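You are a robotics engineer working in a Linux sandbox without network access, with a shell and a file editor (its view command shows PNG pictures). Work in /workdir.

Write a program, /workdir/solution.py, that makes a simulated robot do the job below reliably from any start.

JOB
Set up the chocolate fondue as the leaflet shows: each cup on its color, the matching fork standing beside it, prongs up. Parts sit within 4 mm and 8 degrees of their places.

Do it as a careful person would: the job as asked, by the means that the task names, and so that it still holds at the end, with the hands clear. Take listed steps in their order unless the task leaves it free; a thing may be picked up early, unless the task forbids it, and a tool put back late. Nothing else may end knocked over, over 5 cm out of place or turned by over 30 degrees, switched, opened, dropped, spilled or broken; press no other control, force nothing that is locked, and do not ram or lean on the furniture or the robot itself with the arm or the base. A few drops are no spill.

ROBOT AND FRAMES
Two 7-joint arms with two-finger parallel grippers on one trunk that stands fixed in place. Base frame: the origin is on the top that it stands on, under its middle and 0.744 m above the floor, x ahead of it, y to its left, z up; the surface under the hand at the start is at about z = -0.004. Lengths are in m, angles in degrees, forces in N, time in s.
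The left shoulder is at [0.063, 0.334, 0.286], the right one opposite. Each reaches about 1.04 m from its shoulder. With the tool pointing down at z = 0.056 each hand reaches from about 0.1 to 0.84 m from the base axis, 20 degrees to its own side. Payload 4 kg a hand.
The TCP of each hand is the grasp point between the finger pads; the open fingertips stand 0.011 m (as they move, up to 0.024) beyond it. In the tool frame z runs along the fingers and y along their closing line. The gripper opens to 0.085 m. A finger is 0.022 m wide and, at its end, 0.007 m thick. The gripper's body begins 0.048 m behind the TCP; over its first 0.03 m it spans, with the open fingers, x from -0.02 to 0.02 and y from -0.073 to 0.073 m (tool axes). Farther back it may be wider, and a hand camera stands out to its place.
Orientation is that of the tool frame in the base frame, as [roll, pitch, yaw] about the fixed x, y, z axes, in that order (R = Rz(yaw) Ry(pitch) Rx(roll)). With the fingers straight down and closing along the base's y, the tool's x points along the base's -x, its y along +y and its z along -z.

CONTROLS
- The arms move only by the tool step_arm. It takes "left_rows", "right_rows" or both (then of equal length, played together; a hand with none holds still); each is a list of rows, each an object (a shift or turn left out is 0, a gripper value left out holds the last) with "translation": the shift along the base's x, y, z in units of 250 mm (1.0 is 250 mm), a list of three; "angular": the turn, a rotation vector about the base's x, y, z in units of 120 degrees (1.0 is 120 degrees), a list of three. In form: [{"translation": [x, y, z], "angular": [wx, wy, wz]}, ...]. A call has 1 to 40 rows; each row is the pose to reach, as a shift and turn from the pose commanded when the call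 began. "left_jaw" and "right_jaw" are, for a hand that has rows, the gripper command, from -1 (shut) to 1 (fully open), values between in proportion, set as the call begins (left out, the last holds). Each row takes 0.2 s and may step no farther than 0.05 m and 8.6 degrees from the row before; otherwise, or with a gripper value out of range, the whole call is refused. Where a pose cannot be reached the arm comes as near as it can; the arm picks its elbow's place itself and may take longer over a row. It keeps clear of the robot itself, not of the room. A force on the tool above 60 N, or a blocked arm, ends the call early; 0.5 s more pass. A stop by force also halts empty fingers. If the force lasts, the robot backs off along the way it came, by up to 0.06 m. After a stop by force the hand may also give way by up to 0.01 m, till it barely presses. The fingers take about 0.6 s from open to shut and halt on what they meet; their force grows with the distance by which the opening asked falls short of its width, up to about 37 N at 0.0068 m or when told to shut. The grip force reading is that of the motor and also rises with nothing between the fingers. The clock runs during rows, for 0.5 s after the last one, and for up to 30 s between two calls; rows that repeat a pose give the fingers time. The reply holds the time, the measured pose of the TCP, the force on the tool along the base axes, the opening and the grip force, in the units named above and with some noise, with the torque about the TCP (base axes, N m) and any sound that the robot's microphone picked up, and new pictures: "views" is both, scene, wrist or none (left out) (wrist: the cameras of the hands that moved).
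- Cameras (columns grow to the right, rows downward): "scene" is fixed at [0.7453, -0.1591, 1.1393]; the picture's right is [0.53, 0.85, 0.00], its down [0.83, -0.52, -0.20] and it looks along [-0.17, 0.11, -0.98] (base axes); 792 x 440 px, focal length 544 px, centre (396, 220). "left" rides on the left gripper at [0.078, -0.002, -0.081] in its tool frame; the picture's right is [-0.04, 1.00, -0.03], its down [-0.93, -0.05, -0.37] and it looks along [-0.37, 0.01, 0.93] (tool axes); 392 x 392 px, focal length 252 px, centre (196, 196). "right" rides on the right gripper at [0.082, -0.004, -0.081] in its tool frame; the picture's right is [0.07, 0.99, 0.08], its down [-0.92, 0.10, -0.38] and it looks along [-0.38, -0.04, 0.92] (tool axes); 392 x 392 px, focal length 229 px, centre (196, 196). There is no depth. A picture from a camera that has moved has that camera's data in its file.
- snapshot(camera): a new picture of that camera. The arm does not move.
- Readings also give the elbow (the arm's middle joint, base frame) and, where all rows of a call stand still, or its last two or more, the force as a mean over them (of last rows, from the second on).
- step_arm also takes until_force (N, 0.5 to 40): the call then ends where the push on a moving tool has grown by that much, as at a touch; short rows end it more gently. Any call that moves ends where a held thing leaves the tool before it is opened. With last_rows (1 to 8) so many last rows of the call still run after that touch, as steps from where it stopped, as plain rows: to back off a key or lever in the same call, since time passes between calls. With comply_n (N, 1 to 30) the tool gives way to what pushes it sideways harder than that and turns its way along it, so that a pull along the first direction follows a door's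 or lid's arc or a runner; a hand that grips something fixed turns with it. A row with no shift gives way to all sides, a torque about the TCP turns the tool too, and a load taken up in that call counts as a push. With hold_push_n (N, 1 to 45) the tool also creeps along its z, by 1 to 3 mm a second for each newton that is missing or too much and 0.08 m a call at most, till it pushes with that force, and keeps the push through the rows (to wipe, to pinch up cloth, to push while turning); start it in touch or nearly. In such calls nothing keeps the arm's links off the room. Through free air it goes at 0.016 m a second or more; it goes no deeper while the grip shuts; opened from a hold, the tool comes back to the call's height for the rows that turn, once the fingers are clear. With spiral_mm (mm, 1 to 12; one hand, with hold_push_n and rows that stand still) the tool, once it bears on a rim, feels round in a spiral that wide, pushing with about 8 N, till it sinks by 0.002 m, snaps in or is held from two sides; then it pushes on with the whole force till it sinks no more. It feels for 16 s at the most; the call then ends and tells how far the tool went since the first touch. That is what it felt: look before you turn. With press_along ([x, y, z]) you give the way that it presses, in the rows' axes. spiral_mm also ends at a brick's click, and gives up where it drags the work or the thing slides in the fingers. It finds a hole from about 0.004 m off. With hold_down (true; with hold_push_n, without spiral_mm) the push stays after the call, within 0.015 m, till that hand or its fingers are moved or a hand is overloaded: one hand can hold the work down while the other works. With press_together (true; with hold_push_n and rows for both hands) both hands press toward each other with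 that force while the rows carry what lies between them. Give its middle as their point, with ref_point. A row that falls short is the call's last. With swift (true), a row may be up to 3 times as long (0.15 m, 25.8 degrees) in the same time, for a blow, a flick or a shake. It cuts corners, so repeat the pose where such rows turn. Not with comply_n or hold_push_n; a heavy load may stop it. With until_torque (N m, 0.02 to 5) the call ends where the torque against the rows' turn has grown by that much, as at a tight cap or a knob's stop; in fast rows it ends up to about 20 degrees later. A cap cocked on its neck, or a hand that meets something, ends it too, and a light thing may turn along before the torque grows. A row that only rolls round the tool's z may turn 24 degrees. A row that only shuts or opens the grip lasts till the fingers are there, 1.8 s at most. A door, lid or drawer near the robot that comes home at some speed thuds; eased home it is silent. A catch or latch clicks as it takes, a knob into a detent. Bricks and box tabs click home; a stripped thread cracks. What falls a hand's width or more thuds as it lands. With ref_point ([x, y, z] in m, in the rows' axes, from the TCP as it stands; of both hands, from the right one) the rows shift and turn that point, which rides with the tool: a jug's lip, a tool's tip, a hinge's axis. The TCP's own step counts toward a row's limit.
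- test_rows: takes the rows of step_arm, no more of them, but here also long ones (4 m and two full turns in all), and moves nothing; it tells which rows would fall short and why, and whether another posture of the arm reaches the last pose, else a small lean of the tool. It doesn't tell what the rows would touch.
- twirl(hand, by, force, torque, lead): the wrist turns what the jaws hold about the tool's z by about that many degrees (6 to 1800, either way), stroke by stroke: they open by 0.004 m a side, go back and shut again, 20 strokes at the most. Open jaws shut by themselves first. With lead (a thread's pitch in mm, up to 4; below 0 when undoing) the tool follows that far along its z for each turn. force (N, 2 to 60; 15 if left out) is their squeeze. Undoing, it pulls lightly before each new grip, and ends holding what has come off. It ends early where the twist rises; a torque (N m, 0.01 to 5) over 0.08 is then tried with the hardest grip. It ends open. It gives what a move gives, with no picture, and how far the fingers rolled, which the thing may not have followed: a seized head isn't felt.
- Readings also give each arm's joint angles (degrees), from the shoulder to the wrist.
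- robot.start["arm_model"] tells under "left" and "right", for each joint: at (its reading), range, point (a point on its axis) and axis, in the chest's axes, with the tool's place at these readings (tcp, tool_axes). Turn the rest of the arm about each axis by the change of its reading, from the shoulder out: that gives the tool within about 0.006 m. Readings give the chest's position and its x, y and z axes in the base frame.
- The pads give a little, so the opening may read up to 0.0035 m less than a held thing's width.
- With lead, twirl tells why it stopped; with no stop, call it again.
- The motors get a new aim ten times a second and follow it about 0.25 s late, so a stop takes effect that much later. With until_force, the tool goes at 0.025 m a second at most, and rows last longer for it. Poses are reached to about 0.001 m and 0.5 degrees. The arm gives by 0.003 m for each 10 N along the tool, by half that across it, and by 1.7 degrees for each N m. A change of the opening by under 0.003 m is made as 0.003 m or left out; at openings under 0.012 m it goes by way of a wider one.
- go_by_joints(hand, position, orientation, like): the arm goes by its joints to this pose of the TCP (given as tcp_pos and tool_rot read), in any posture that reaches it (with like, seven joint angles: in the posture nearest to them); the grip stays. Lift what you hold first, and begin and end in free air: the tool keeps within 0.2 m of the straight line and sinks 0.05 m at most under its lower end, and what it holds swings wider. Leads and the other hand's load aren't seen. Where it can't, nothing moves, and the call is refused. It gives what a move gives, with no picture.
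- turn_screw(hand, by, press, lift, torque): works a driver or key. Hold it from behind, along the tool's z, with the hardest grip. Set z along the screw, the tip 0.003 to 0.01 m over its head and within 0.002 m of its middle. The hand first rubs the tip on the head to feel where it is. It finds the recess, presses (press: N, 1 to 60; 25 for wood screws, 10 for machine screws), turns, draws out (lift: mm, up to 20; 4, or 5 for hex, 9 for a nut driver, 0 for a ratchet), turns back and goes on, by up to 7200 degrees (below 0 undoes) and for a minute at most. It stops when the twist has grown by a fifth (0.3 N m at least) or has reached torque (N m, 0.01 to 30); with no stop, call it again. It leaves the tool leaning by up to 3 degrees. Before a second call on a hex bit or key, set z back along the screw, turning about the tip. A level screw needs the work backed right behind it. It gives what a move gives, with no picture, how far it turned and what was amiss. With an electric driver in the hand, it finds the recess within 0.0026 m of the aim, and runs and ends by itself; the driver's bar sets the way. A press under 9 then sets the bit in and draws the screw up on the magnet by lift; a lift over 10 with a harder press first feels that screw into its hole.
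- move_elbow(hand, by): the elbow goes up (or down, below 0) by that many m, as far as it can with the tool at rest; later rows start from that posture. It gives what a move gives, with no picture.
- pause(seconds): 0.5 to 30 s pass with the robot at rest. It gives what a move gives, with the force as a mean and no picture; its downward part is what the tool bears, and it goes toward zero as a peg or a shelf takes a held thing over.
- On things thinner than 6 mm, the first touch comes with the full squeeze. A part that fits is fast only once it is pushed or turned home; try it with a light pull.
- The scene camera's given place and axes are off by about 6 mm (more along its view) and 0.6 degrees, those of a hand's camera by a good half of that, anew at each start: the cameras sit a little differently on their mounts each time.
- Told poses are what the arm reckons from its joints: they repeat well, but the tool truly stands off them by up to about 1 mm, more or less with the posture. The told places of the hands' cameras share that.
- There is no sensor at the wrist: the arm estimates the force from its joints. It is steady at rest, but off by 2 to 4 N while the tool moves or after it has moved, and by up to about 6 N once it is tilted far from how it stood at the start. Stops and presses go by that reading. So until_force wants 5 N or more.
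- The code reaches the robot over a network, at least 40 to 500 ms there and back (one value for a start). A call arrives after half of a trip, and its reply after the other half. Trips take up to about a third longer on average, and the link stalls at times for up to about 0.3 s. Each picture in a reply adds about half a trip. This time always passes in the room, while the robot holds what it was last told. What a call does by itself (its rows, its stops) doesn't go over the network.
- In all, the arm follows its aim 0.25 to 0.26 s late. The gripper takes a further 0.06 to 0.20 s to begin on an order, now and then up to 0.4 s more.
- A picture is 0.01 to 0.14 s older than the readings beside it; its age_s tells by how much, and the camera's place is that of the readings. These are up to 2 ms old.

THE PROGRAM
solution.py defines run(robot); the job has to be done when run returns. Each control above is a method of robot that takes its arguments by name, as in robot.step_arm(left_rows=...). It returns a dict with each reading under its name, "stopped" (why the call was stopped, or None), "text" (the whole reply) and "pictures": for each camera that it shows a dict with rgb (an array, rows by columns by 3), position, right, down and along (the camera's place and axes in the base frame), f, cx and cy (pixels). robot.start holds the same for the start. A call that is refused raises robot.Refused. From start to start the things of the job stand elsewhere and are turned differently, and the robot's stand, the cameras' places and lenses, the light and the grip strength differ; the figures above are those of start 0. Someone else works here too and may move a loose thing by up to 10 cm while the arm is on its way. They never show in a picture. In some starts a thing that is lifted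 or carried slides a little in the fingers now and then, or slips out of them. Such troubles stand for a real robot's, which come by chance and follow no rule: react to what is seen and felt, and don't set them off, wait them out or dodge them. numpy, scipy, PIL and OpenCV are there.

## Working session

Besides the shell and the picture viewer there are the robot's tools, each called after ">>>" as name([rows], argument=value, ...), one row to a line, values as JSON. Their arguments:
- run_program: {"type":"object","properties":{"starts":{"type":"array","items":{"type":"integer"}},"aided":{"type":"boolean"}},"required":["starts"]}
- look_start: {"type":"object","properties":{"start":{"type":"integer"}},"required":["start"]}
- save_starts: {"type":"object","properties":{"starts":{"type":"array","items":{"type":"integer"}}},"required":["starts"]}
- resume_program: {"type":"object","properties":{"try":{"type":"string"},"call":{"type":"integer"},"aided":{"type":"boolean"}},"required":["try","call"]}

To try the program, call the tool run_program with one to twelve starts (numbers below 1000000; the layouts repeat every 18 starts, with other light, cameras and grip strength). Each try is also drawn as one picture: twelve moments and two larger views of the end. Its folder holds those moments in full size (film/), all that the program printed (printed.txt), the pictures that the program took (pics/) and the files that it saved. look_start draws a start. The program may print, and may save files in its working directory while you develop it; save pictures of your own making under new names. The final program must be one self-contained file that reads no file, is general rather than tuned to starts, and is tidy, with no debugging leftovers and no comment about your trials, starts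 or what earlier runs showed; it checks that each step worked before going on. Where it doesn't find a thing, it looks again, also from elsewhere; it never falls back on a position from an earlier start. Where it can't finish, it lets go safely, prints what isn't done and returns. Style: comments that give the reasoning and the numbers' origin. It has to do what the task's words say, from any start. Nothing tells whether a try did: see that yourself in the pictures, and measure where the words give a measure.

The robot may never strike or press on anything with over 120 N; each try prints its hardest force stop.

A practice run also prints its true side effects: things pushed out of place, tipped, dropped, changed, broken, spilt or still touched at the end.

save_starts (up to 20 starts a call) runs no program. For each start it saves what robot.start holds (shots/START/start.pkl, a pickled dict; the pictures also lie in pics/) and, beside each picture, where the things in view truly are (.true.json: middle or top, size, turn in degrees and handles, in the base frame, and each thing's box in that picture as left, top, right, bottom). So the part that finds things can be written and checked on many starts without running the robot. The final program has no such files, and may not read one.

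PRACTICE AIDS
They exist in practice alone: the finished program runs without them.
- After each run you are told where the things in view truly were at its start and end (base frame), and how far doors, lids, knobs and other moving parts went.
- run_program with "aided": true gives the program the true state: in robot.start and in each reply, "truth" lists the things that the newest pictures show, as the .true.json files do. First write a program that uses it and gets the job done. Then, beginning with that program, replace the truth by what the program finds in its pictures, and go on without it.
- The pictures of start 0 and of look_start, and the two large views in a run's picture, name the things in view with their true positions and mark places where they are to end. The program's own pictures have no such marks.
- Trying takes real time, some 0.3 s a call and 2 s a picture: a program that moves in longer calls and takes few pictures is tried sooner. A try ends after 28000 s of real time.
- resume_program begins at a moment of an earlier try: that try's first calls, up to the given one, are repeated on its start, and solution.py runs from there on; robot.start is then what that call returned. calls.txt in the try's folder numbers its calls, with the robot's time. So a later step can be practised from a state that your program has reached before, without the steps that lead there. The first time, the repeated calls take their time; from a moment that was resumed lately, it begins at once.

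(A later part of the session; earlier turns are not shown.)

```bash
cd /workdir && cat dev/mk.sh && wc -l dev/p*.py && cat dev/p9_scene.py
```

```text
cd /workdir; cat dev/p[0-9a-z]_*.py dev/z_log.py > solution.py; python3 -c "exec(open('solution.py').read())"
   13 dev/p0_doc.py
   84 dev/p1_geom.py
  107 dev/p2_kin.py
   90 dev/p3_shapes.py
  208 dev/p4_arm.py
  115 dev/p5_view.py
  198 dev/p6_fit.py
   75 dev/p7_board.py
   72 dev/p8_kinds.py
  313 dev/p9_scene.py
  119 dev/pa_plan.py
  351 dev/pb_job.py
 1745 total
# ---------------------------------------------------------------- what stands where

class Part(Thing):
    """A thing with a seat on the board, into which it sinks by so much and with so much play (mm)."""

    def __init__(self, kind, seat, sink, play):
        super().__init__(kind, None)
        # A fork's prongs spread along its own y, and on the leaflet along the board.
        self.seat = Pose(np.multiply(seat, kind.size), turn(Z, 90 * (self.sort == "fork")))
        self.sink, self.play = sink * kind.size, play * MM
        self.sunk = 0 if self.sort == "rest" else self.sink  # hidden by the seat; the rest goes over pins
        # Tilt and height at the start: on a tray 4 mm thick, and the rest on 8 mm strips too.
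        self.as_delivered = {"fork": (90, 4), "rest": (0, 12)}.get(self.sort, (0, 4))
        self.seated = self.aligned = self.fallen = False
        self.origin = None  # where it was first picked up
        self.failed = []  # tool poses at which taking it went wrong


class Scene:
    """Keeps the poses of all things on the table, as the two hand cameras find them."""

    AREA = np.array([(0.15, -0.68), (0.85, 0.68)])  # all that the hands can reach
    SURE = 0.33  # a true fit has about half of its outline on edges or more

    def __init__(self, arms):
        self.arms, self.kinds = arms, catalogue(0.965 * MM)
        self.table = Thing(self.kinds["table"], Pose())
        self.board, self.parts, self.trays, self.blocks, self.strips = None, [], [], [], []
        self.pillars = [Thing(self.kinds["pillar"], Pose(arm.chain.shoulder * (1, 1, 0))) for arm in arms]
        # Until the leaflet is found, keep off one anywhere between the arms.
        self.leaflets = [Thing(self.kinds["leaflet"], Pose((0.36, y, 0))) for y in (-0.1, 0.1)]

    def things(self, without=None):
        things = [self.table, self.board, *self.pillars, *self.leaflets, *self.trays, *self.blocks,
                  *self.strips, *self.parts]
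        return [thing for thing in things if thing and thing.pose and thing is not without]

    def travel(self, arm, goal, things=None, drop=0.0):
        """Only one arm is out at a time, so they can't meet."""
        things = things or self.things()
        for other in self.arms:
            if other is not arm and norm(other.pose.p - other.home.p) > 0.02:
                other.travel(other.home, things)
        arm.travel(goal, things, drop)

    # ---- looking

    def look_at(self, arm, point, distance, spin=0, tilt=-12):
        """Take a picture from as near to this standpoint as the arm comes. Returns one view or none.

        Spin 0 has the camera on the far side. The part of its picture that the fingers leave free
        looks 12 degrees inward, so tilt -12 looks straight down."""
        # Things may not be where they are thought to be, so keep over the tallest of them.
        tops = [part.pose(part.kind.skin)[:, 2].max() for part in self.parts if part.pose]
        things = self.things() + [Thing(self.table.kind, Pose(max(tops, default=0.09) * Z))]
        changes = np.array(list(itertools.product(
            range(-60, 61, 20), range(-24, 25, 8), (-0.06, -0.03, 0, 0.05, 0.1, 0.15))))
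        R = np.array([tool_rotation(arm.bearing(point) + 180 + spin + s, tilt + t) for s, t, _ in changes])
        sight = arm.camera + np.outer(distance + changes[:, 2], turn(Y, -12) @ Z)
        p = point - np.einsum("nij,nj->ni", R, sight)
        q, cost = arm.chain.easiest(p, R)
        cost += np.abs(changes) @ (1 / 30, 1 / 12, 1 / 0.05)
        cost[arm.clearance(q, p, R, things, arm.opening, arm.load).min(1) < 0.02] = np.inf
        best = cost.argmin()
        if np.isinf(cost[best]):
            return []
        self.travel(arm, Pose(p[best], R[best]), things)
        return [arm.picture()]

    def look_around(self, point, distance=0.28, arm=None):
        """Pictures of one place from three sides."""
        arm = arm or min(self.arms, key=lambda arm: norm(arm.chain.shoulder - point))
        if arm.load is None:
            arm.set_opening(arm.FULL_OPENING)
        return [view for spin, tilt in ((-80, 8), (0, -20), (80, 8))
                for view in self.look_at(arm, point, distance, spin, tilt)]

    def look_over_half(self, arm, spin=0):
        """Overlapping pictures of the half of the table on this arm's side."""
        side = np.sign(arm.chain.shoulder[1])
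        arm.set_opening(arm.FULL_OPENING)
        stations = (0.42, 0.46), (0.6, 0.46), (0.6, 0.26), (0.42, 0.26), (0.44, 0.07), (0.62, 0.07)
        return [view for x, y in stations
                for view in self.look_at(arm, np.array([x, side * y, 0]), 0.34, spin)]

    # ---- finding

    def survey(self, spin):
        """Find the board, calibrate the cameras on it, and then find everything else."""
        size, views = self.kinds["board"].size, []
        for arm in self.arms:
            views += self.look_over_half(arm, spin)
            board, colours, merit = locate_board(views, self.AREA, dict.fromkeys(COLOURS, 0.012), size)
            if merit < 0.3:
                raise Trouble("the board is not to be seen")
            # Turns and tilts tell the camera's errors from the board's pose.
            for turned, tilt in ((-110, -12), (-70, 15), (0, -35), (70, 15), (110, -12)):
                views += self.look_at(arm, board.p, 0.27, turned, tilt)
            views += self.look_at(arm, np.array([0.34, 0, 0.03]), 0.38, -arm.bearing(board.p), 15)
        board, size, share = calibrate(self.arms, views, board.shifted(0.018 * Z), size)
        if share < 0.6:
            raise Trouble("the board's holes are not to be seen")

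        kinds = self.kinds = catalogue(size)
        self.board, self.table.pose = Thing(kinds["board"], board), Pose((board.p[2] - 24 * size) * Z)
        self.parts = (  # in the leaflet's order
            [Part(kinds[f"{c} cup"], well - 6 * Z, 6, 2) for c, well in zip(colours, WELLS)]
            + [Part(kinds["holder"], -6 * Z, 6, 1), Part(kinds["tea light"], 3 * Z, 8, 1.3)]
            + [Part(kinds["post"], hole - 16 * Z, 16, 1.2) for hole in POST_HOLES]
            + [Part(kinds["rest"], 58 * Z, 10, 1.8), Part(kinds["pot"], 58 * Z, 8, 2)]
            + [Part(kinds[f"{c} fork"], hole - 18 * Z, 18, 1.2) for c, hole in zip(colours, FORK_HOLES)])
        self.find_leaflet(views)
        self.take_stock(views)

    def find_leaflet(self, views):
        """It stands between the arms and faces away from them, give or take 45 degrees."""
        kind, attitude = self.kinds["leaflet"], Pose(self.table.pose.p, turn(Z, -45))
        for _, pose in find(kind, attitude, views, [(0.2, -0.2), (0.4, 0.2)], [self.table], 8)[:1]:
            near = best_views(views, pose(kind.middle))
            pose, share = fit(kind.features, pose, near, (2, 40, 0, 0, 0, 0.5), pose)
            if share > 0.45:
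                self.leaflets = [Thing(kind, pose)]

    def take_stock(self, views, doubted=None):
        """Find the parts that are not yet seated, the two trays and the block that holds the posts."""
        loose, block = [part for part in self.parts if not part.seated], self.kinds["block"]
        for part in loose:
            part.pose = None
        right, left = [(0.3, -0.6), (0.7, -0.15)], [(0.3, 0.15), (0.7, 0.6)]
        found = find(block, self.attitude(block, 0, 4), views, left, [self.table], 3)
        self.blocks = [Thing(block, pose) for share, pose in found[:1] if share > 0.45]
        self.trays, self.strips = [], []
        # The small plain parts come last, when the places of the others are ruled out.
        plain = [part for part in loose if part.sort in ("holder", "light", "post")]
        for parts in ([part for part in loose if part not in plain], plain):
            self.find_parts(parts, views)
        for area in (right, left):
            share, found = find_tray(views, area, self.table, [part for part in self.parts if part.pose])
            self.trays += [found] * (share > self.SURE)
        for part in loose:
            if part.pose:
                self.set_on_floor(part, views, 7 * MM)
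        # A part that has been overlooked may be in the hand's way, long before its turn comes.
        for part in sorted(loose, key=lambda part: part is not doubted):
            if part is doubted or part.pose is None:
                self.search(part, views)
            if part.sort == "rest" and part.pose:
                self.find_strips(part, best_views(views, part.centre))

    def find_strips(self, rest, views):
        """The rest comes on two strips, 30 mm to either side of its middle, that show in its hole."""
        kind = self.kinds["strip"]
        strips = [Thing(kind, rest.pose @ Pose(R=turn(Z, spin)) @ Pose((30 * Y - 8 * Z) * kind.size))
                  for spin in (0, 180, 90, 270)]
        wooden = [sum(warmth(sample(view.rgb, view.project(strip.pose(kind.height * Z)))) for view in views)
                  for strip in strips]
        self.strips = strips[:2] if sum(wooden[:2]) > sum(wooden[2:]) else strips[2:]

    def sightings(self, part, views):
        """Where such a part may stand or lie as it was delivered, as (share that fits, pose)."""
        kind, attitude = part.kind, self.attitude(part.kind, *part.as_delivered)
        found = find(kind, attitude, views, self.AREA, self.things(), 8 if part.sort == "post" else 4)
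        if part.sort == "post":  # the block hides its foot, and has its holes 21 mm from the middle
            for block, x, y in itertools.product(self.blocks, (-21, 21), (-21, 21)):
                post = Thing(kind, block.pose @ Pose(np.array([x, y, 0]) * kind.size))
                found.append(self.refit(post, best_views(views, post.centre), (1.5, 1.5, 2, 0, 0, 0))[::-1])
        return found

    def find_parts(self, parts, views):
        """Give each part a place of its own, so that all of them together fit the pictures best."""
        found = [(kind, share, pose) for kind, part in {part.kind: part for part in parts}.items()
                 for share, pose in self.sightings(part, views) if share > self.SURE]
        centres = np.array([pose(kind.middle) for kind, _, pose in found])
        merit, poses = np.zeros((len(parts), len(found))), {}
        for (kind, share, pose), centre in zip(found, centres):
            place = np.argmax(norm(centres - centre) < 0.011)
            for k, part in enumerate(parts):
                if part.kind is kind and share > merit[k, place]:
                    merit[k, place], poses[k, place] = share, pose
        merit[[part.fallen for part in parts]] *= 0.9  # of parts that are alike, that is the missing one
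        for k, place in zip(*linear_sum_assignment(-merit)):
            parts[k].pose = poses.get((k, place))

    def floor(self, point):
        """The height of the board, tray or table under this point."""
        for thing, level in [(self.board, 24)] + [(tray, 4) for tray in self.trays]:
            if np.all(np.abs(thing.pose.inverse()(point)[:2]) < thing.kind.solids[0].half[:2] + 0.012):
                return self.table.pose.p[2] + level * self.board.kind.size
        return self.table.pose.p[2]

    def set_on_floor(self, part, views, doubt):
        """The floor's height is better known than a fitted one. The rest starts on strips 8 mm high."""
        over = part.pose(part.kind.solids[0].points)[:, 2].min() - self.floor(part.centre)
        if part.sort == "rest" and over > 4 * MM:
            over -= 8 * part.kind.size
        if abs(over) < doubt:
            part.pose = part.pose.shifted(-over * Z)
            part.pose = self.refit(part, views, (3, 3, 0, 0, 0, 2))[0]

    def attitude(self, kind, tilt, level):
        """Tilted so, with its middle over the base's origin and its lowest point level mm over the table."""
        R = turn(Y, tilt)
        lowest = np.min(kind.solids[0].points @ R[2])
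        return Pose((-R[0] @ kind.middle, 0, self.table.pose.p[2] + level * kind.size - lowest), R)

    def search(self, part, views):
        """Find a part that may have fallen: first roughly in these pictures, then from close by."""
        guesses = [(part.pose, (2, 2, 0, 0, 0, 2), 0)] * bool(part.pose)
        if part.fallen and len(part.failed) % 2 == 0:  # it may stick in its seat, unless that just misled
            lean = 4 * (part.sort in ("post", "fork"))
            guesses.append((self.board.pose @ part.seat, (3, 3, 0, lean, lean, 2), part.sunk))
        for part.pose, spread, sunk in guesses:
            part.pose, share = self.refit(part, self.look_around(part.centre, 0.24), spread, sunk)
            if share > 0.52:
                return
        kind, part.pose = part.kind, None
        others = [thing for thing in self.things() if thing not in self.blocks]
        alike = [other for other in self.parts if other.pose  # in dim light a fork looks like a post
                 and (other.kind.look == kind.look or (part.sort, other.sort) == ("post", "fork"))]
        alike += self.pillars + self.leaflets * (len(self.leaflets) == 1)

        def borne(pose, slack):
            """Whether it would neither float nor stick in something."""
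            return abs(gaps(self.things(without=part), pose(kind.skin)).min()) < slack

        def sweep(views, area, tilts, levels, count):
            views = [view.without(alike, kind.look) for view in views]
            found = [one for tilt, level in itertools.product(tilts, levels)
                     for one in find(kind, self.attitude(kind, tilt, level), views, area, others, count)]
            return [pose for _, pose in sorted(found, key=merit_of, reverse=True) if borne(pose, 0.02)]

        # It may lie on the table or a tray, on the board, on the cups or in the pot.
        places = [pose(kind.middle) for pose in sweep(views, self.AREA, (0, 90), (2, 24, 54, 88), 6)]
        places = [p for k, p in enumerate(places) if all(norm(p - q) > 0.04 for q in places[:k])]
        best = 0.45, None, None
        for place in places[:4]:
            close = self.look_around(place, 0.24)
            levels = [level for level in range(2, 130, 11) if level * MM < place[2] + 0.04]
            area = place[:2] + [[-0.04], [0.04]]
            for part.pose in sweep(close, area, range(0, 91, 15), levels[-6:], 1)[:12]:
                for spread in ((3, 3, 5, 6, 6, 3), (1, 1, 1, 1.5, 1.5, 1)):
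                    part.pose, share = self.refit(part, close, spread)
                # A shadow beside another thing can look like a part that is half hidden by it.
                share = (share + fit(kind.features, part.pose, close, np.zeros(6), part.pose)[1]) / 2
                if share > best[0] and borne(part.pose, 0.014):
                    best = share, part.pose, close
            if best[0] > 0.65:
                break
        _, part.pose, close = best
        if part.pose:
            self.set_on_floor(part, close, 3 * MM)

    def look_again(self, doubted, spin):
        """Something is not where it was, and it may have shoved other things: find them all anew."""
        views = [view for arm in self.arms for view in self.look_over_half(arm, spin)]
        self.find_board(views)
        self.take_stock(views, doubted)

    def refit(self, part, views, spread, sunk=0.0):
        """Fit a part near its pose, less its sunk foot and what other parts hide. Returns pose and share."""
        kind, pivot = part.kind, Pose(part.pose(sunk * Z) if sunk else part.centre)
        others = [other for other in self.parts if other.pose  # but not the one that it lies on or in
                  and norm((other.centre - part.centre)[:2]) > other.kind.radius]
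        covers = [view.uncovered(others, part.centre) for view in views]
        for block in self.blocks:
            if upright(part.pose) and gaps([block], part.pose(5 * MM * Z)[None]) < 0:
                sunk = block.kind.height
        features = [(np.maximum(points, (-1, -1, sunk)), look) for points, look in kind.features]
        pose, share = fit(features, part.pose, views, spread, pivot, covers)
        if part.sort == "pot":
            # Only pictures from several sides can overrule what is known of its handle's direction.
            ways = [pose, pointed(kind, pose, views)] if len(views) > 1 and share > self.SURE else [pose]
            fits = [fit(kind.pointer, way, views, (0, 0, 0, 0, 0, 5), way, covers)[::-1] for way in ways]
            pose = max([(self.SURE, pose)] + fits, key=merit_of)[1]
        elif part.sort == "fork":
            pose = fit(features + kind.pointer, pose, views, spread, pivot, covers)[0]
        return pose, share

    def fit_board(self, pose, views, spread, by_outline):
        """Fit the board by its open holes, leaving out what the parts on it and in the hand hide."""
        seated = [part for part in self.parts if part.seated]
        features = [feature for feature in hole_features(self.board.kind.size)
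                    if all(norm(feature[0].mean(0)[:2] - part.seat.p[:2]) > MM for part in seated)]
        hiding = [Thing(part.kind, pose @ part.seat) for part in seated]
        covers = [view.uncovered(hiding + view.load) for view in views]
        return fit(features + self.board.kind.features * by_outline, pose, views, spread, pose, covers)

    def sight_board(self, view):
        """The board's pose as this hand sees it, which takes out the arm's own error; None if it moved."""
        board = self.board.pose
        # With the holes out of sight, its outline at least shows whether it is still there.
        for by_outline in (False, True):
            pose, share = self.fit_board(board, [view], (1, 1, 0.5, 0, 0, 0.2), by_outline)
            if share > self.SURE and norm(pose.p - board.p) < 2 * MM:
                return board if by_outline else pose
        return None

    def find_board(self, views):
        """Find the board anew; what is seated on it has gone along with it."""
        old, size = self.board.pose, self.board.kind.size
        heights = {cup.kind.look: old.p[2] + (20 if cup.seated else -6) * size for cup in self.parts[:6]}
        found = []
        for pose in (old, locate_board(views, self.AREA, heights, size)[0].shifted(old.p[2] * Z)):
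            for spread in ((6, 6, 0, 0, 0, 2), (1, 1, 0, 0, 0, 0.3)):
                pose, share = self.fit_board(pose, best_views(views, pose.p), spread, by_outline=True)
            found.append((share, pose))
        share, pose = max(found, key=merit_of)
        if share < self.SURE:
            raise Trouble("the board is not to be found")
        for thing in [self.board] + [part for part in self.parts if part.seated]:
            thing.pose = pose @ old.inverse() @ thing.pose
```

```bash
cd /workdir && cat dev/pb_job.py
```

```text
# ---------------------------------------------------------------- moving one part

class Transfer:
    """One part's way in one hand, from where it is to its seat or to another place."""

    def __init__(self, scene, part, chosen):
        self.scene, self.part, self.arm, self.grasp = scene, part, chosen.arm, chosen.grasp
        # The full grip would crush the tea light's foil cup; 2 mm of squeeze give about 10 N.
        self.squeezed = self.grasp.width - 2 * MM if part.sort == "light" else 0

    def holding(self):
        opening, width = self.arm.opening, self.grasp.width
        return opening > self.squeezed + 0.6 * MM and abs(opening - width) < 2 * MM + 0.2 * width

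    def take(self):
        scene, part, arm, grasp = self.scene, self.part, self.arm, self.grasp
        arm.set_opening(grasp.opening)
        scene.travel(arm, (part.pose @ grasp.tool).shifted(HOVER * Z), drop=HOVER)
        pose, share = scene.refit(part, [arm.picture()], (1.2, 1.2, 0.3, 0, 0, 1.5))
        if share < 0.3:
            raise Trouble("it is no longer where it was")
        part.pose, tool = pose, pose @ grasp.tool
        arm.move(tool.shifted(0.034 * Z))
        blocked = arm.feel(tool) > 2.5 * MM
        if not blocked:
            arm.set_opening(self.squeezed)
        if blocked or not self.holding():
            part.failed.append(tool)
            self.let_go()
            raise Trouble("the fingers met something" if blocked else "the fingers did not close on it")
        # Closing has centred it between the fingers; otherwise it is where the picture showed it.
        off = tool.inverse()(arm.pose.p) * (1, 0, 1)
        arm.load = Thing(part.kind, grasp.tool.inverse().shifted(-off))
        part.origin, part.pose, part.aligned, part.failed = part.origin or pose, None, False, []
        arm.move(tool.shifted(0.03 * Z), step=0.015)

    def check_grip(self, view):
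        """Find the part between the fingers, where it may have slid or swung along their pads."""
        arm, kind = self.arm, self.part.kind
        if not self.holding():
            raise Trouble("it has slipped out")
        # The pot always sags a little. Other parts seldom move, so it takes a better fit to show that
        # they slid down, and a far better one for other ways, which one picture can't well tell apart.
        firm = (1, 2, 1, 2.5, 1, 2) if kind.name == "pot" else (0.4, 0.2, 0.4, 0.1, 0.3, 0.1)
        found = []
        for moved, doubt in ((0, 0), ((0, 0, 5, 0, 0, 0), 0.05), ((5, 0, 5, 0, 6, 0), 0.3)):
            pose, share = fit(kind.features + kind.pointer, arm.pose @ arm.load.pose, [view],
                              np.maximum(firm, moved), Pose(arm.pose.p, pad_axes(arm.pose)))
            found.append((share - doubt, pose))
        arm.load.pose = arm.pose.inverse() @ max(found, key=merit_of)[1]

    def hover_over(self, goal):
        """Bring the part, as it now sits in the hand, over the goal. Returns the tool's pose there."""
        arm = self.arm
        grasp = self.grasp._replace(tool=arm.load.pose.inverse())
        tools, cost = placings(arm, self.part, grasp, goal, self.scene.things())
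        there = np.array([norm(tool.p + HOVER * Z - arm.pose.p) < 0.02
                          and norm(rotvec(tool.R @ arm.pose.R.T)) < 8 for tool in tools])
        best = np.argmin(cost - 3 * there)
        if np.isinf(cost[best]):
            raise Trouble("held like this it can't be put there")
        if not there[best]:
            self.scene.travel(arm, tools[best].shifted(HOVER * Z), drop=HOVER)
        return tools[best]

    def aim_at_seat(self):
        """Hover over the seat and look at part and board. Returns the tool pose that seats it."""
        scene = self.scene
        for _ in range(2):
            self.hover_over(scene.board.pose @ self.part.seat)
            view = self.arm.picture()
            self.check_grip(view)
            board = scene.sight_board(view)
            if board:
                break
            scene.find_board(scene.look_around(scene.board.pose.p, arm=self.arm))
        return self.hover_over((board or scene.board.pose) @ self.part.seat)

    def insert(self):
        """Lower the part into its seat. Where it lands on the edge, aim anew and try all round."""
        part, arm = self.part, self.arm
        above, beyond = (part.sink + 5 * MM) * Z, 10 * MM
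        # The camera looks along the pads, so in that direction the part's place is least sure.
        around = sorted(itertools.product(range(-4, 5), range(-2, 3), [0]),
                        key=lambda steps: steps[0] ** 2 + 5 * steps[1] ** 2)
        for count in (1, 7, 27):
            tool, edge = self.aim_at_seat(), part.sink
            for offset in part.play * np.array(around[:count]) @ pad_axes(tool).T:
                arm.move(tool.shifted(offset + above), step=0.02)
                short = arm.feel(tool.shifted(offset - beyond * Z)) - beyond
                if 2 * MM < short < part.sink - 3 * MM:
                    # It has entered but binds. The arm has given way toward the hole: go on from there.
                    short = arm.feel(Pose(np.append(arm.pose.p[:2], tool.p[2] - beyond), tool.R)) - beyond
                if not self.holding():
                    raise Trouble("it has slipped out")
                edge = max(edge, short)  # if it has slid down unseen, it meets the edge sooner too
                # Too deep means that it has slid up or that the board has gone; a second look tells which.
                if short < min(edge - part.sink / 2, 9 * MM) and (short > -4 * MM or count > 1):
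                    return self.let_go()
                arm.move(tool.shifted(offset + above))
            arm.move(tool.shifted(HOVER * Z))
        raise Trouble("it does not go in")

    def set_down(self, place):
        self.hover_over(place)
        self.check_grip(self.arm.picture())
        tool = self.hover_over(place)
        self.arm.move(tool.shifted(0.02 * Z))
        self.arm.feel(tool.shifted(-6 * MM * Z))
        self.let_go()

    def let_go(self):
        part, arm = self.part, self.arm
        if arm.load:
            part.fallen = not self.holding()
            # Until a fallen part is found, the arms keep off its seat, where it may stand.
            part.pose = self.scene.board.pose @ part.seat if part.fallen else arm.pose @ arm.load.pose
        arm.load = None
        arm.set_opening(self.grasp.opening)
        arm.move(arm.aim.shifted(0.015 * Z - BACK_OFF * arm.aim.axis), step=0.02)

    def give_up(self):
        """Get the hand empty: put the part back where it came from, or else straight down."""
        if self.arm.load and self.holding():
            try:
                self.set_down(self.part.origin)
            except Trouble:
                for _ in range(6):
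                    if not self.holding() or self.arm.feel(self.arm.aim.shifted(-0.07 * Z)) > 3 * MM:
                        break
        if self.arm.load:
            self.let_go()


# ---------------------------------------------------------------- the job

def stopover(scene, part, goal, limit):
    """A place to lay the part down and take it anew, if that costs less than the limit."""
    things, best = scene.things(without=part), (limit, None, None)
    alike = DRUMS if part.sort in DRUMS else [part.sort]
    places = [part.pose] + [other.origin for other in scene.parts if other.sort in alike and other.origin]
    if overturned(part):  # half a turn is too much for one grasp, so it is laid on its side first
        on_side = scene.attitude(part.kind, 81 if part.sort == "cup" else 90, 0)
        goal, places = places[-1], [on_side.shifted(place.p - scene.table.pose.p) for place in places[1:]]
    for place, spin in itertools.product(places, (180, 0, 90, 270)):
        place = spun(place, spin, place(part.kind.height / 2 * Z))
        if gaps(things, place(part.kind.skin)[None] + 4 * MM * Z).min() > 2 * MM:
            onward = plan(scene.arms, part, place, goal, things)
            there = onward and onward.cost < best[0] and plan(scene.arms, part, part.pose, place, things)
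            if there and there.cost + onward.cost < best[0]:
                best = there.cost + onward.cost, there, place
    return best[1:]


def misplacement(scene, part, pose):
    """How far a part is from its seat, as a share of the 4 mm and 8 degrees that are allowed."""
    off = (scene.board.pose @ part.seat).inverse() @ pose
    period = 360 if part.sort == "pot" else part.kind.period
    turned = abs(wrap(heading(off.R[:, 0]), period)) if period else 0
    # A fork only has to be in its hole, since align_prongs sets it straight.
    point, lean = (part.sink * Z, 16) if part.sort == "fork" else (part.kind.middle, 8)
    return max(norm(off(point) - point) / (4 * MM), angle_between(off.axis, Z) / lean, turned / 8)


def lean_of(fork):
    """In its hole a fork either stands straight, or has tipped by some 7 degrees against the edge."""
    lean = angle_between(fork.pose.axis, Z)
    return lean if lean > 4.5 else 0


def inspect(scene, part, views):
    """Note whether a part is on its seat. If these pictures leave a doubt, look from close by."""
    # How deep it sits was felt. One that has left its seat since then stands aside or leans.
    foot = np.append(part.pose(part.sink * Z)[:2], scene.board.pose(part.seat.p)[2])
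    part.pose = Pose(foot, turn(Z, heading(part.pose.R[:, 0])))
    lean = 3 if part.sort == "fork" and len(views) != 1 else 1  # one picture can't tell a fork's lean
    # The fit errs by a quarter of what is allowed. A part that has passed once gets the benefit of that.
    limits = 0.7, 1.0 if part.seated else 0.75
    for close, limit in zip((False, True), limits):
        views = scene.look_around(part.centre, 0.2) if close else views
        pose, share = scene.refit(part, views, (1.5, 1.5, 0.3, lean, lean, 1.5), part.sunk)
        part.seated = share > 0.3 and misplacement(scene, part, pose) < limit
        if part.seated:
            break
    part.pose = pose if share > 0.3 else None
    part.aligned = part.aligned and part.seated and not lean_of(part)
    return part.seated


def review(scene):
    """Check the seated parts that aren't hidden under another. Returns whether all are as they were left."""
    def hidden(part):
        return any(other.centre[2] > part.centre[2]
                   and norm((other.centre - part.centre)[:2]) < other.kind.radius + part.kind.radius
                   for other in scene.parts if other.pose)

    views, steps = scene.look_around(scene.board.pose.p, 0.34), len(open_steps(scene))
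    scene.find_board(views)
    for part in scene.parts:
        if part.seated and not hidden(part):
            inspect(scene, part, views)
    return len(open_steps(scene)) == steps


def roll_clear(scene, part):
    """A fallen part has come to rest against something: roll it off, shut fingertips on its back."""
    things = scene.things(without=part)
    options = [(np.inf,) * 4]
    for arm, sense, spin, along in itertools.product(scene.arms, (1, -1), (0, 180), (0, -0.02, 0.02)):
        way = sense * unit(np.cross(Z, part.pose.axis))
        if gaps(things, part.pose(part.kind.skin)[None] + 0.012 * way + 4 * MM * Z).min() > 0:
            # The fingertips are 22 mm wide; this puts 4 mm of that on the near side of its back.
            tip = part.centre + along * part.pose.axis + part.kind.radius * Z + 7 * MM * way
            tool = Pose(tip + fingertip(0) * Z, tool_rotation(heading(way) + spin))
            options.append((rate(arm, [tool], 0, things)[0] + 100 * abs(along), arm, tool, way))
    cost, arm, tool, way = min(options, key=lambda option: option[0])
    if np.isfinite(cost):
        arm.set_opening(0)
        scene.travel(arm, tool.shifted(HOVER * Z), drop=HOVER)
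        for stroke in (0.007, 0.014):  # it rolls half as far as the fingers go
            arm.move(tool.shifted(8 * MM * Z))
            arm.feel(tool.shifted(-5 * MM * Z))
            arm.move(arm.aim.shifted(stroke * way - MM * Z), step=MM)
            arm.move(arm.aim.shifted(8 * MM * Z), step=2 * MM)
        arm.move(tool.shifted(HOVER * Z))


def move_part(scene, part):
    """One go at a part: onto its seat or, where no grasp suits both ends, to a stopover."""
    if part.pose is None:
        raise Trouble("it is not to be found")
    goal, found = scene.board.pose @ part.seat, part.pose
    if not part.fallen and misplacement(scene, part, found) < 1 and inspect(scene, part, []):
        return  # it was only taken for misplaced
    part.pose = found
    chosen, place = plan(scene.arms, part, part.pose, goal, scene.things(without=part)), None
    if chosen is None or chosen.cost > 11:
        first_leg, place = stopover(scene, part, goal, chosen.cost if chosen else np.inf)
        chosen = first_leg or chosen
    lying_rod = part.sort in ("post", "fork") and abs(part.pose.axis[2]) < 0.3
    if lying_rod and (chosen is None or len(part.failed) > 1):
        roll_clear(scene, part)
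        part.failed.clear()
        raise Trouble("there was no room for the fingers")
    if chosen is None:
        raise Trouble("no hand can take it")
    transfer = Transfer(scene, part, chosen)
    try:
        transfer.take()
        if place:
            return transfer.set_down(place)
        transfer.insert()
    except Trouble:
        transfer.give_up()
        raise
    # From where the hand is now, the fingers may hide the pot's handle.
    views = scene.look_around(part.centre) if part.sort == "pot" else [chosen.arm.picture()]
    if not inspect(scene, part, views):
        raise Trouble("it does not sit right")


def align_prongs(scene, fork):
    """Pinch the fork's flat head from above, set it straight and twist it into line with the board."""
    goal, things = scene.board.pose @ fork.seat, scene.things(without=fork)
    off, opening = heading(goal.R.T @ fork.pose.R[:, 0]), 0.024
    hinge = goal(fork.sink / 2 * Z), np.cross(Z, fork.pose.axis)
    # The pads square up a head that is within some 40 degrees of them. Otherwise they halt on its
    # edges, 8 mm apart, and it stands crosswise to what was thought.
    for guess in (off, off + 90, off + 45, off - 45):
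        stages = [spun(spun(goal, left * wrap(guess, 180), goal.p), left * lean_of(fork), *hinge)
                  for left in np.linspace(1, 0, 13)]
        options = []
        for arm, spin, tilt in itertools.product(scene.arms, (90, 270), range(-45, 46, 15)):
            R = tool_rotation(spin, tilt)
            way = [stage @ Pose(178 * fork.kind.size * Z - 0.018 * R[:, 2], R) for stage in stages]
            options.append((abs(tilt) / 15 + rate(arm, way, opening, things).max(), arm, way))
        cost, arm, way = min(options, key=lambda option: option[0])
        if np.isinf(cost):
            continue
        arm.set_opening(opening)
        scene.travel(arm, way[0].shifted(HOVER * Z), drop=HOVER)
        view = arm.picture()  # from here the handle may be lost against the cup of its colour
        if scene.refit(fork, [view], (1.5, 1.5, 1, 1, 1, 0))[1] < 0.15 and not scene.sight_board(view):
            raise Trouble("it is no longer where it was")
        arm.move(way[0].shifted(0.024 * Z))
        if arm.feel(way[0]) < 3 * MM:
            arm.set_opening(0)
        width = arm.opening
        if MM < width < 3 * MM:  # the head is 2 mm thick
            arm.move(*way[1:])
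            fork.pose, fork.aligned = goal, True
        arm.set_opening(opening)
        arm.move(arm.aim.shifted(0.045 * Z))
        if fork.aligned:
            return
        if not MM < width < opening / 2:
            raise Trouble("the fingers missed its head")
    raise Trouble("its prongs could not be turned")


def open_steps(scene):
    """What is still to do, in the leaflet's order, as (action, part)."""
    # The hand comes to a fork's hole from the side, so the middle holes go first, then the far ones.
    forks = sorted(scene.parts[-6:], key=lambda fork: (
        abs(fork.seat.p[1]) > MM, -norm(scene.board.pose(fork.seat.p) - scene.arms[1].chain.shoulder)))
    return ([(move_part, part) for part in scene.parts[:-6] + forks if not part.seated]
            + [(align_prongs, fork) for fork in forks if fork.seated and not fork.aligned])


def set_up(scene):
    """Work off the steps. After a setback, look at everything anew, each time from another side."""
    spins, setbacks, stale = (0, 0, 40, -40, 20, -20, 60), 0, False
    for _ in range(80):  # the job has 27 steps if all goes well
        action, part = next(iter(open_steps(scene)), (None, None))
        try:
            if not scene.parts:
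                scene.survey(spins[setbacks])
            elif stale:
                scene.look_again(part, spins[setbacks])
                review(scene)
            elif action:
                if part.sort != "rest" or review(scene):  # the last chance to check what goes under it
                    action(scene, part)
                setbacks = 0 if part.seated else setbacks
            elif review(scene):
                return
            stale = False
        except Trouble as trouble:
            print(f"{part.kind.name if part else 'board'}: {trouble}")
            setbacks, stale = setbacks + 1, True
            if setbacks == len(spins):
                return


def run(robot):
    arms = [Arm(robot, side) for side in ("left", "right")]
    scene = Scene(arms)
    try:
        for arm in arms:
            arm.move(arm.aim.shifted(max(0.36 - arm.aim.p[2], 0) * Z))  # over the leaflet's top
            arm.hop(*arm.chain.sweep(arm.aim, arm.joints, arm.home, arm.posture(arm.home)))
        set_up(scene)
        for arm in arms:
            arm.travel(arm.home, scene.things())
    except Trouble as trouble:
        print(f"An arm could not move clear: {trouble}")
    undone = [part.kind.name + "'s prongs" * (action is align_prongs) for action, part in open_steps(scene)]
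    if undone or not scene.parts:
        print("Not done:", ", ".join(undone) or "everything, since the board was not found")
    else:
        print("The fondue is set up.")
```

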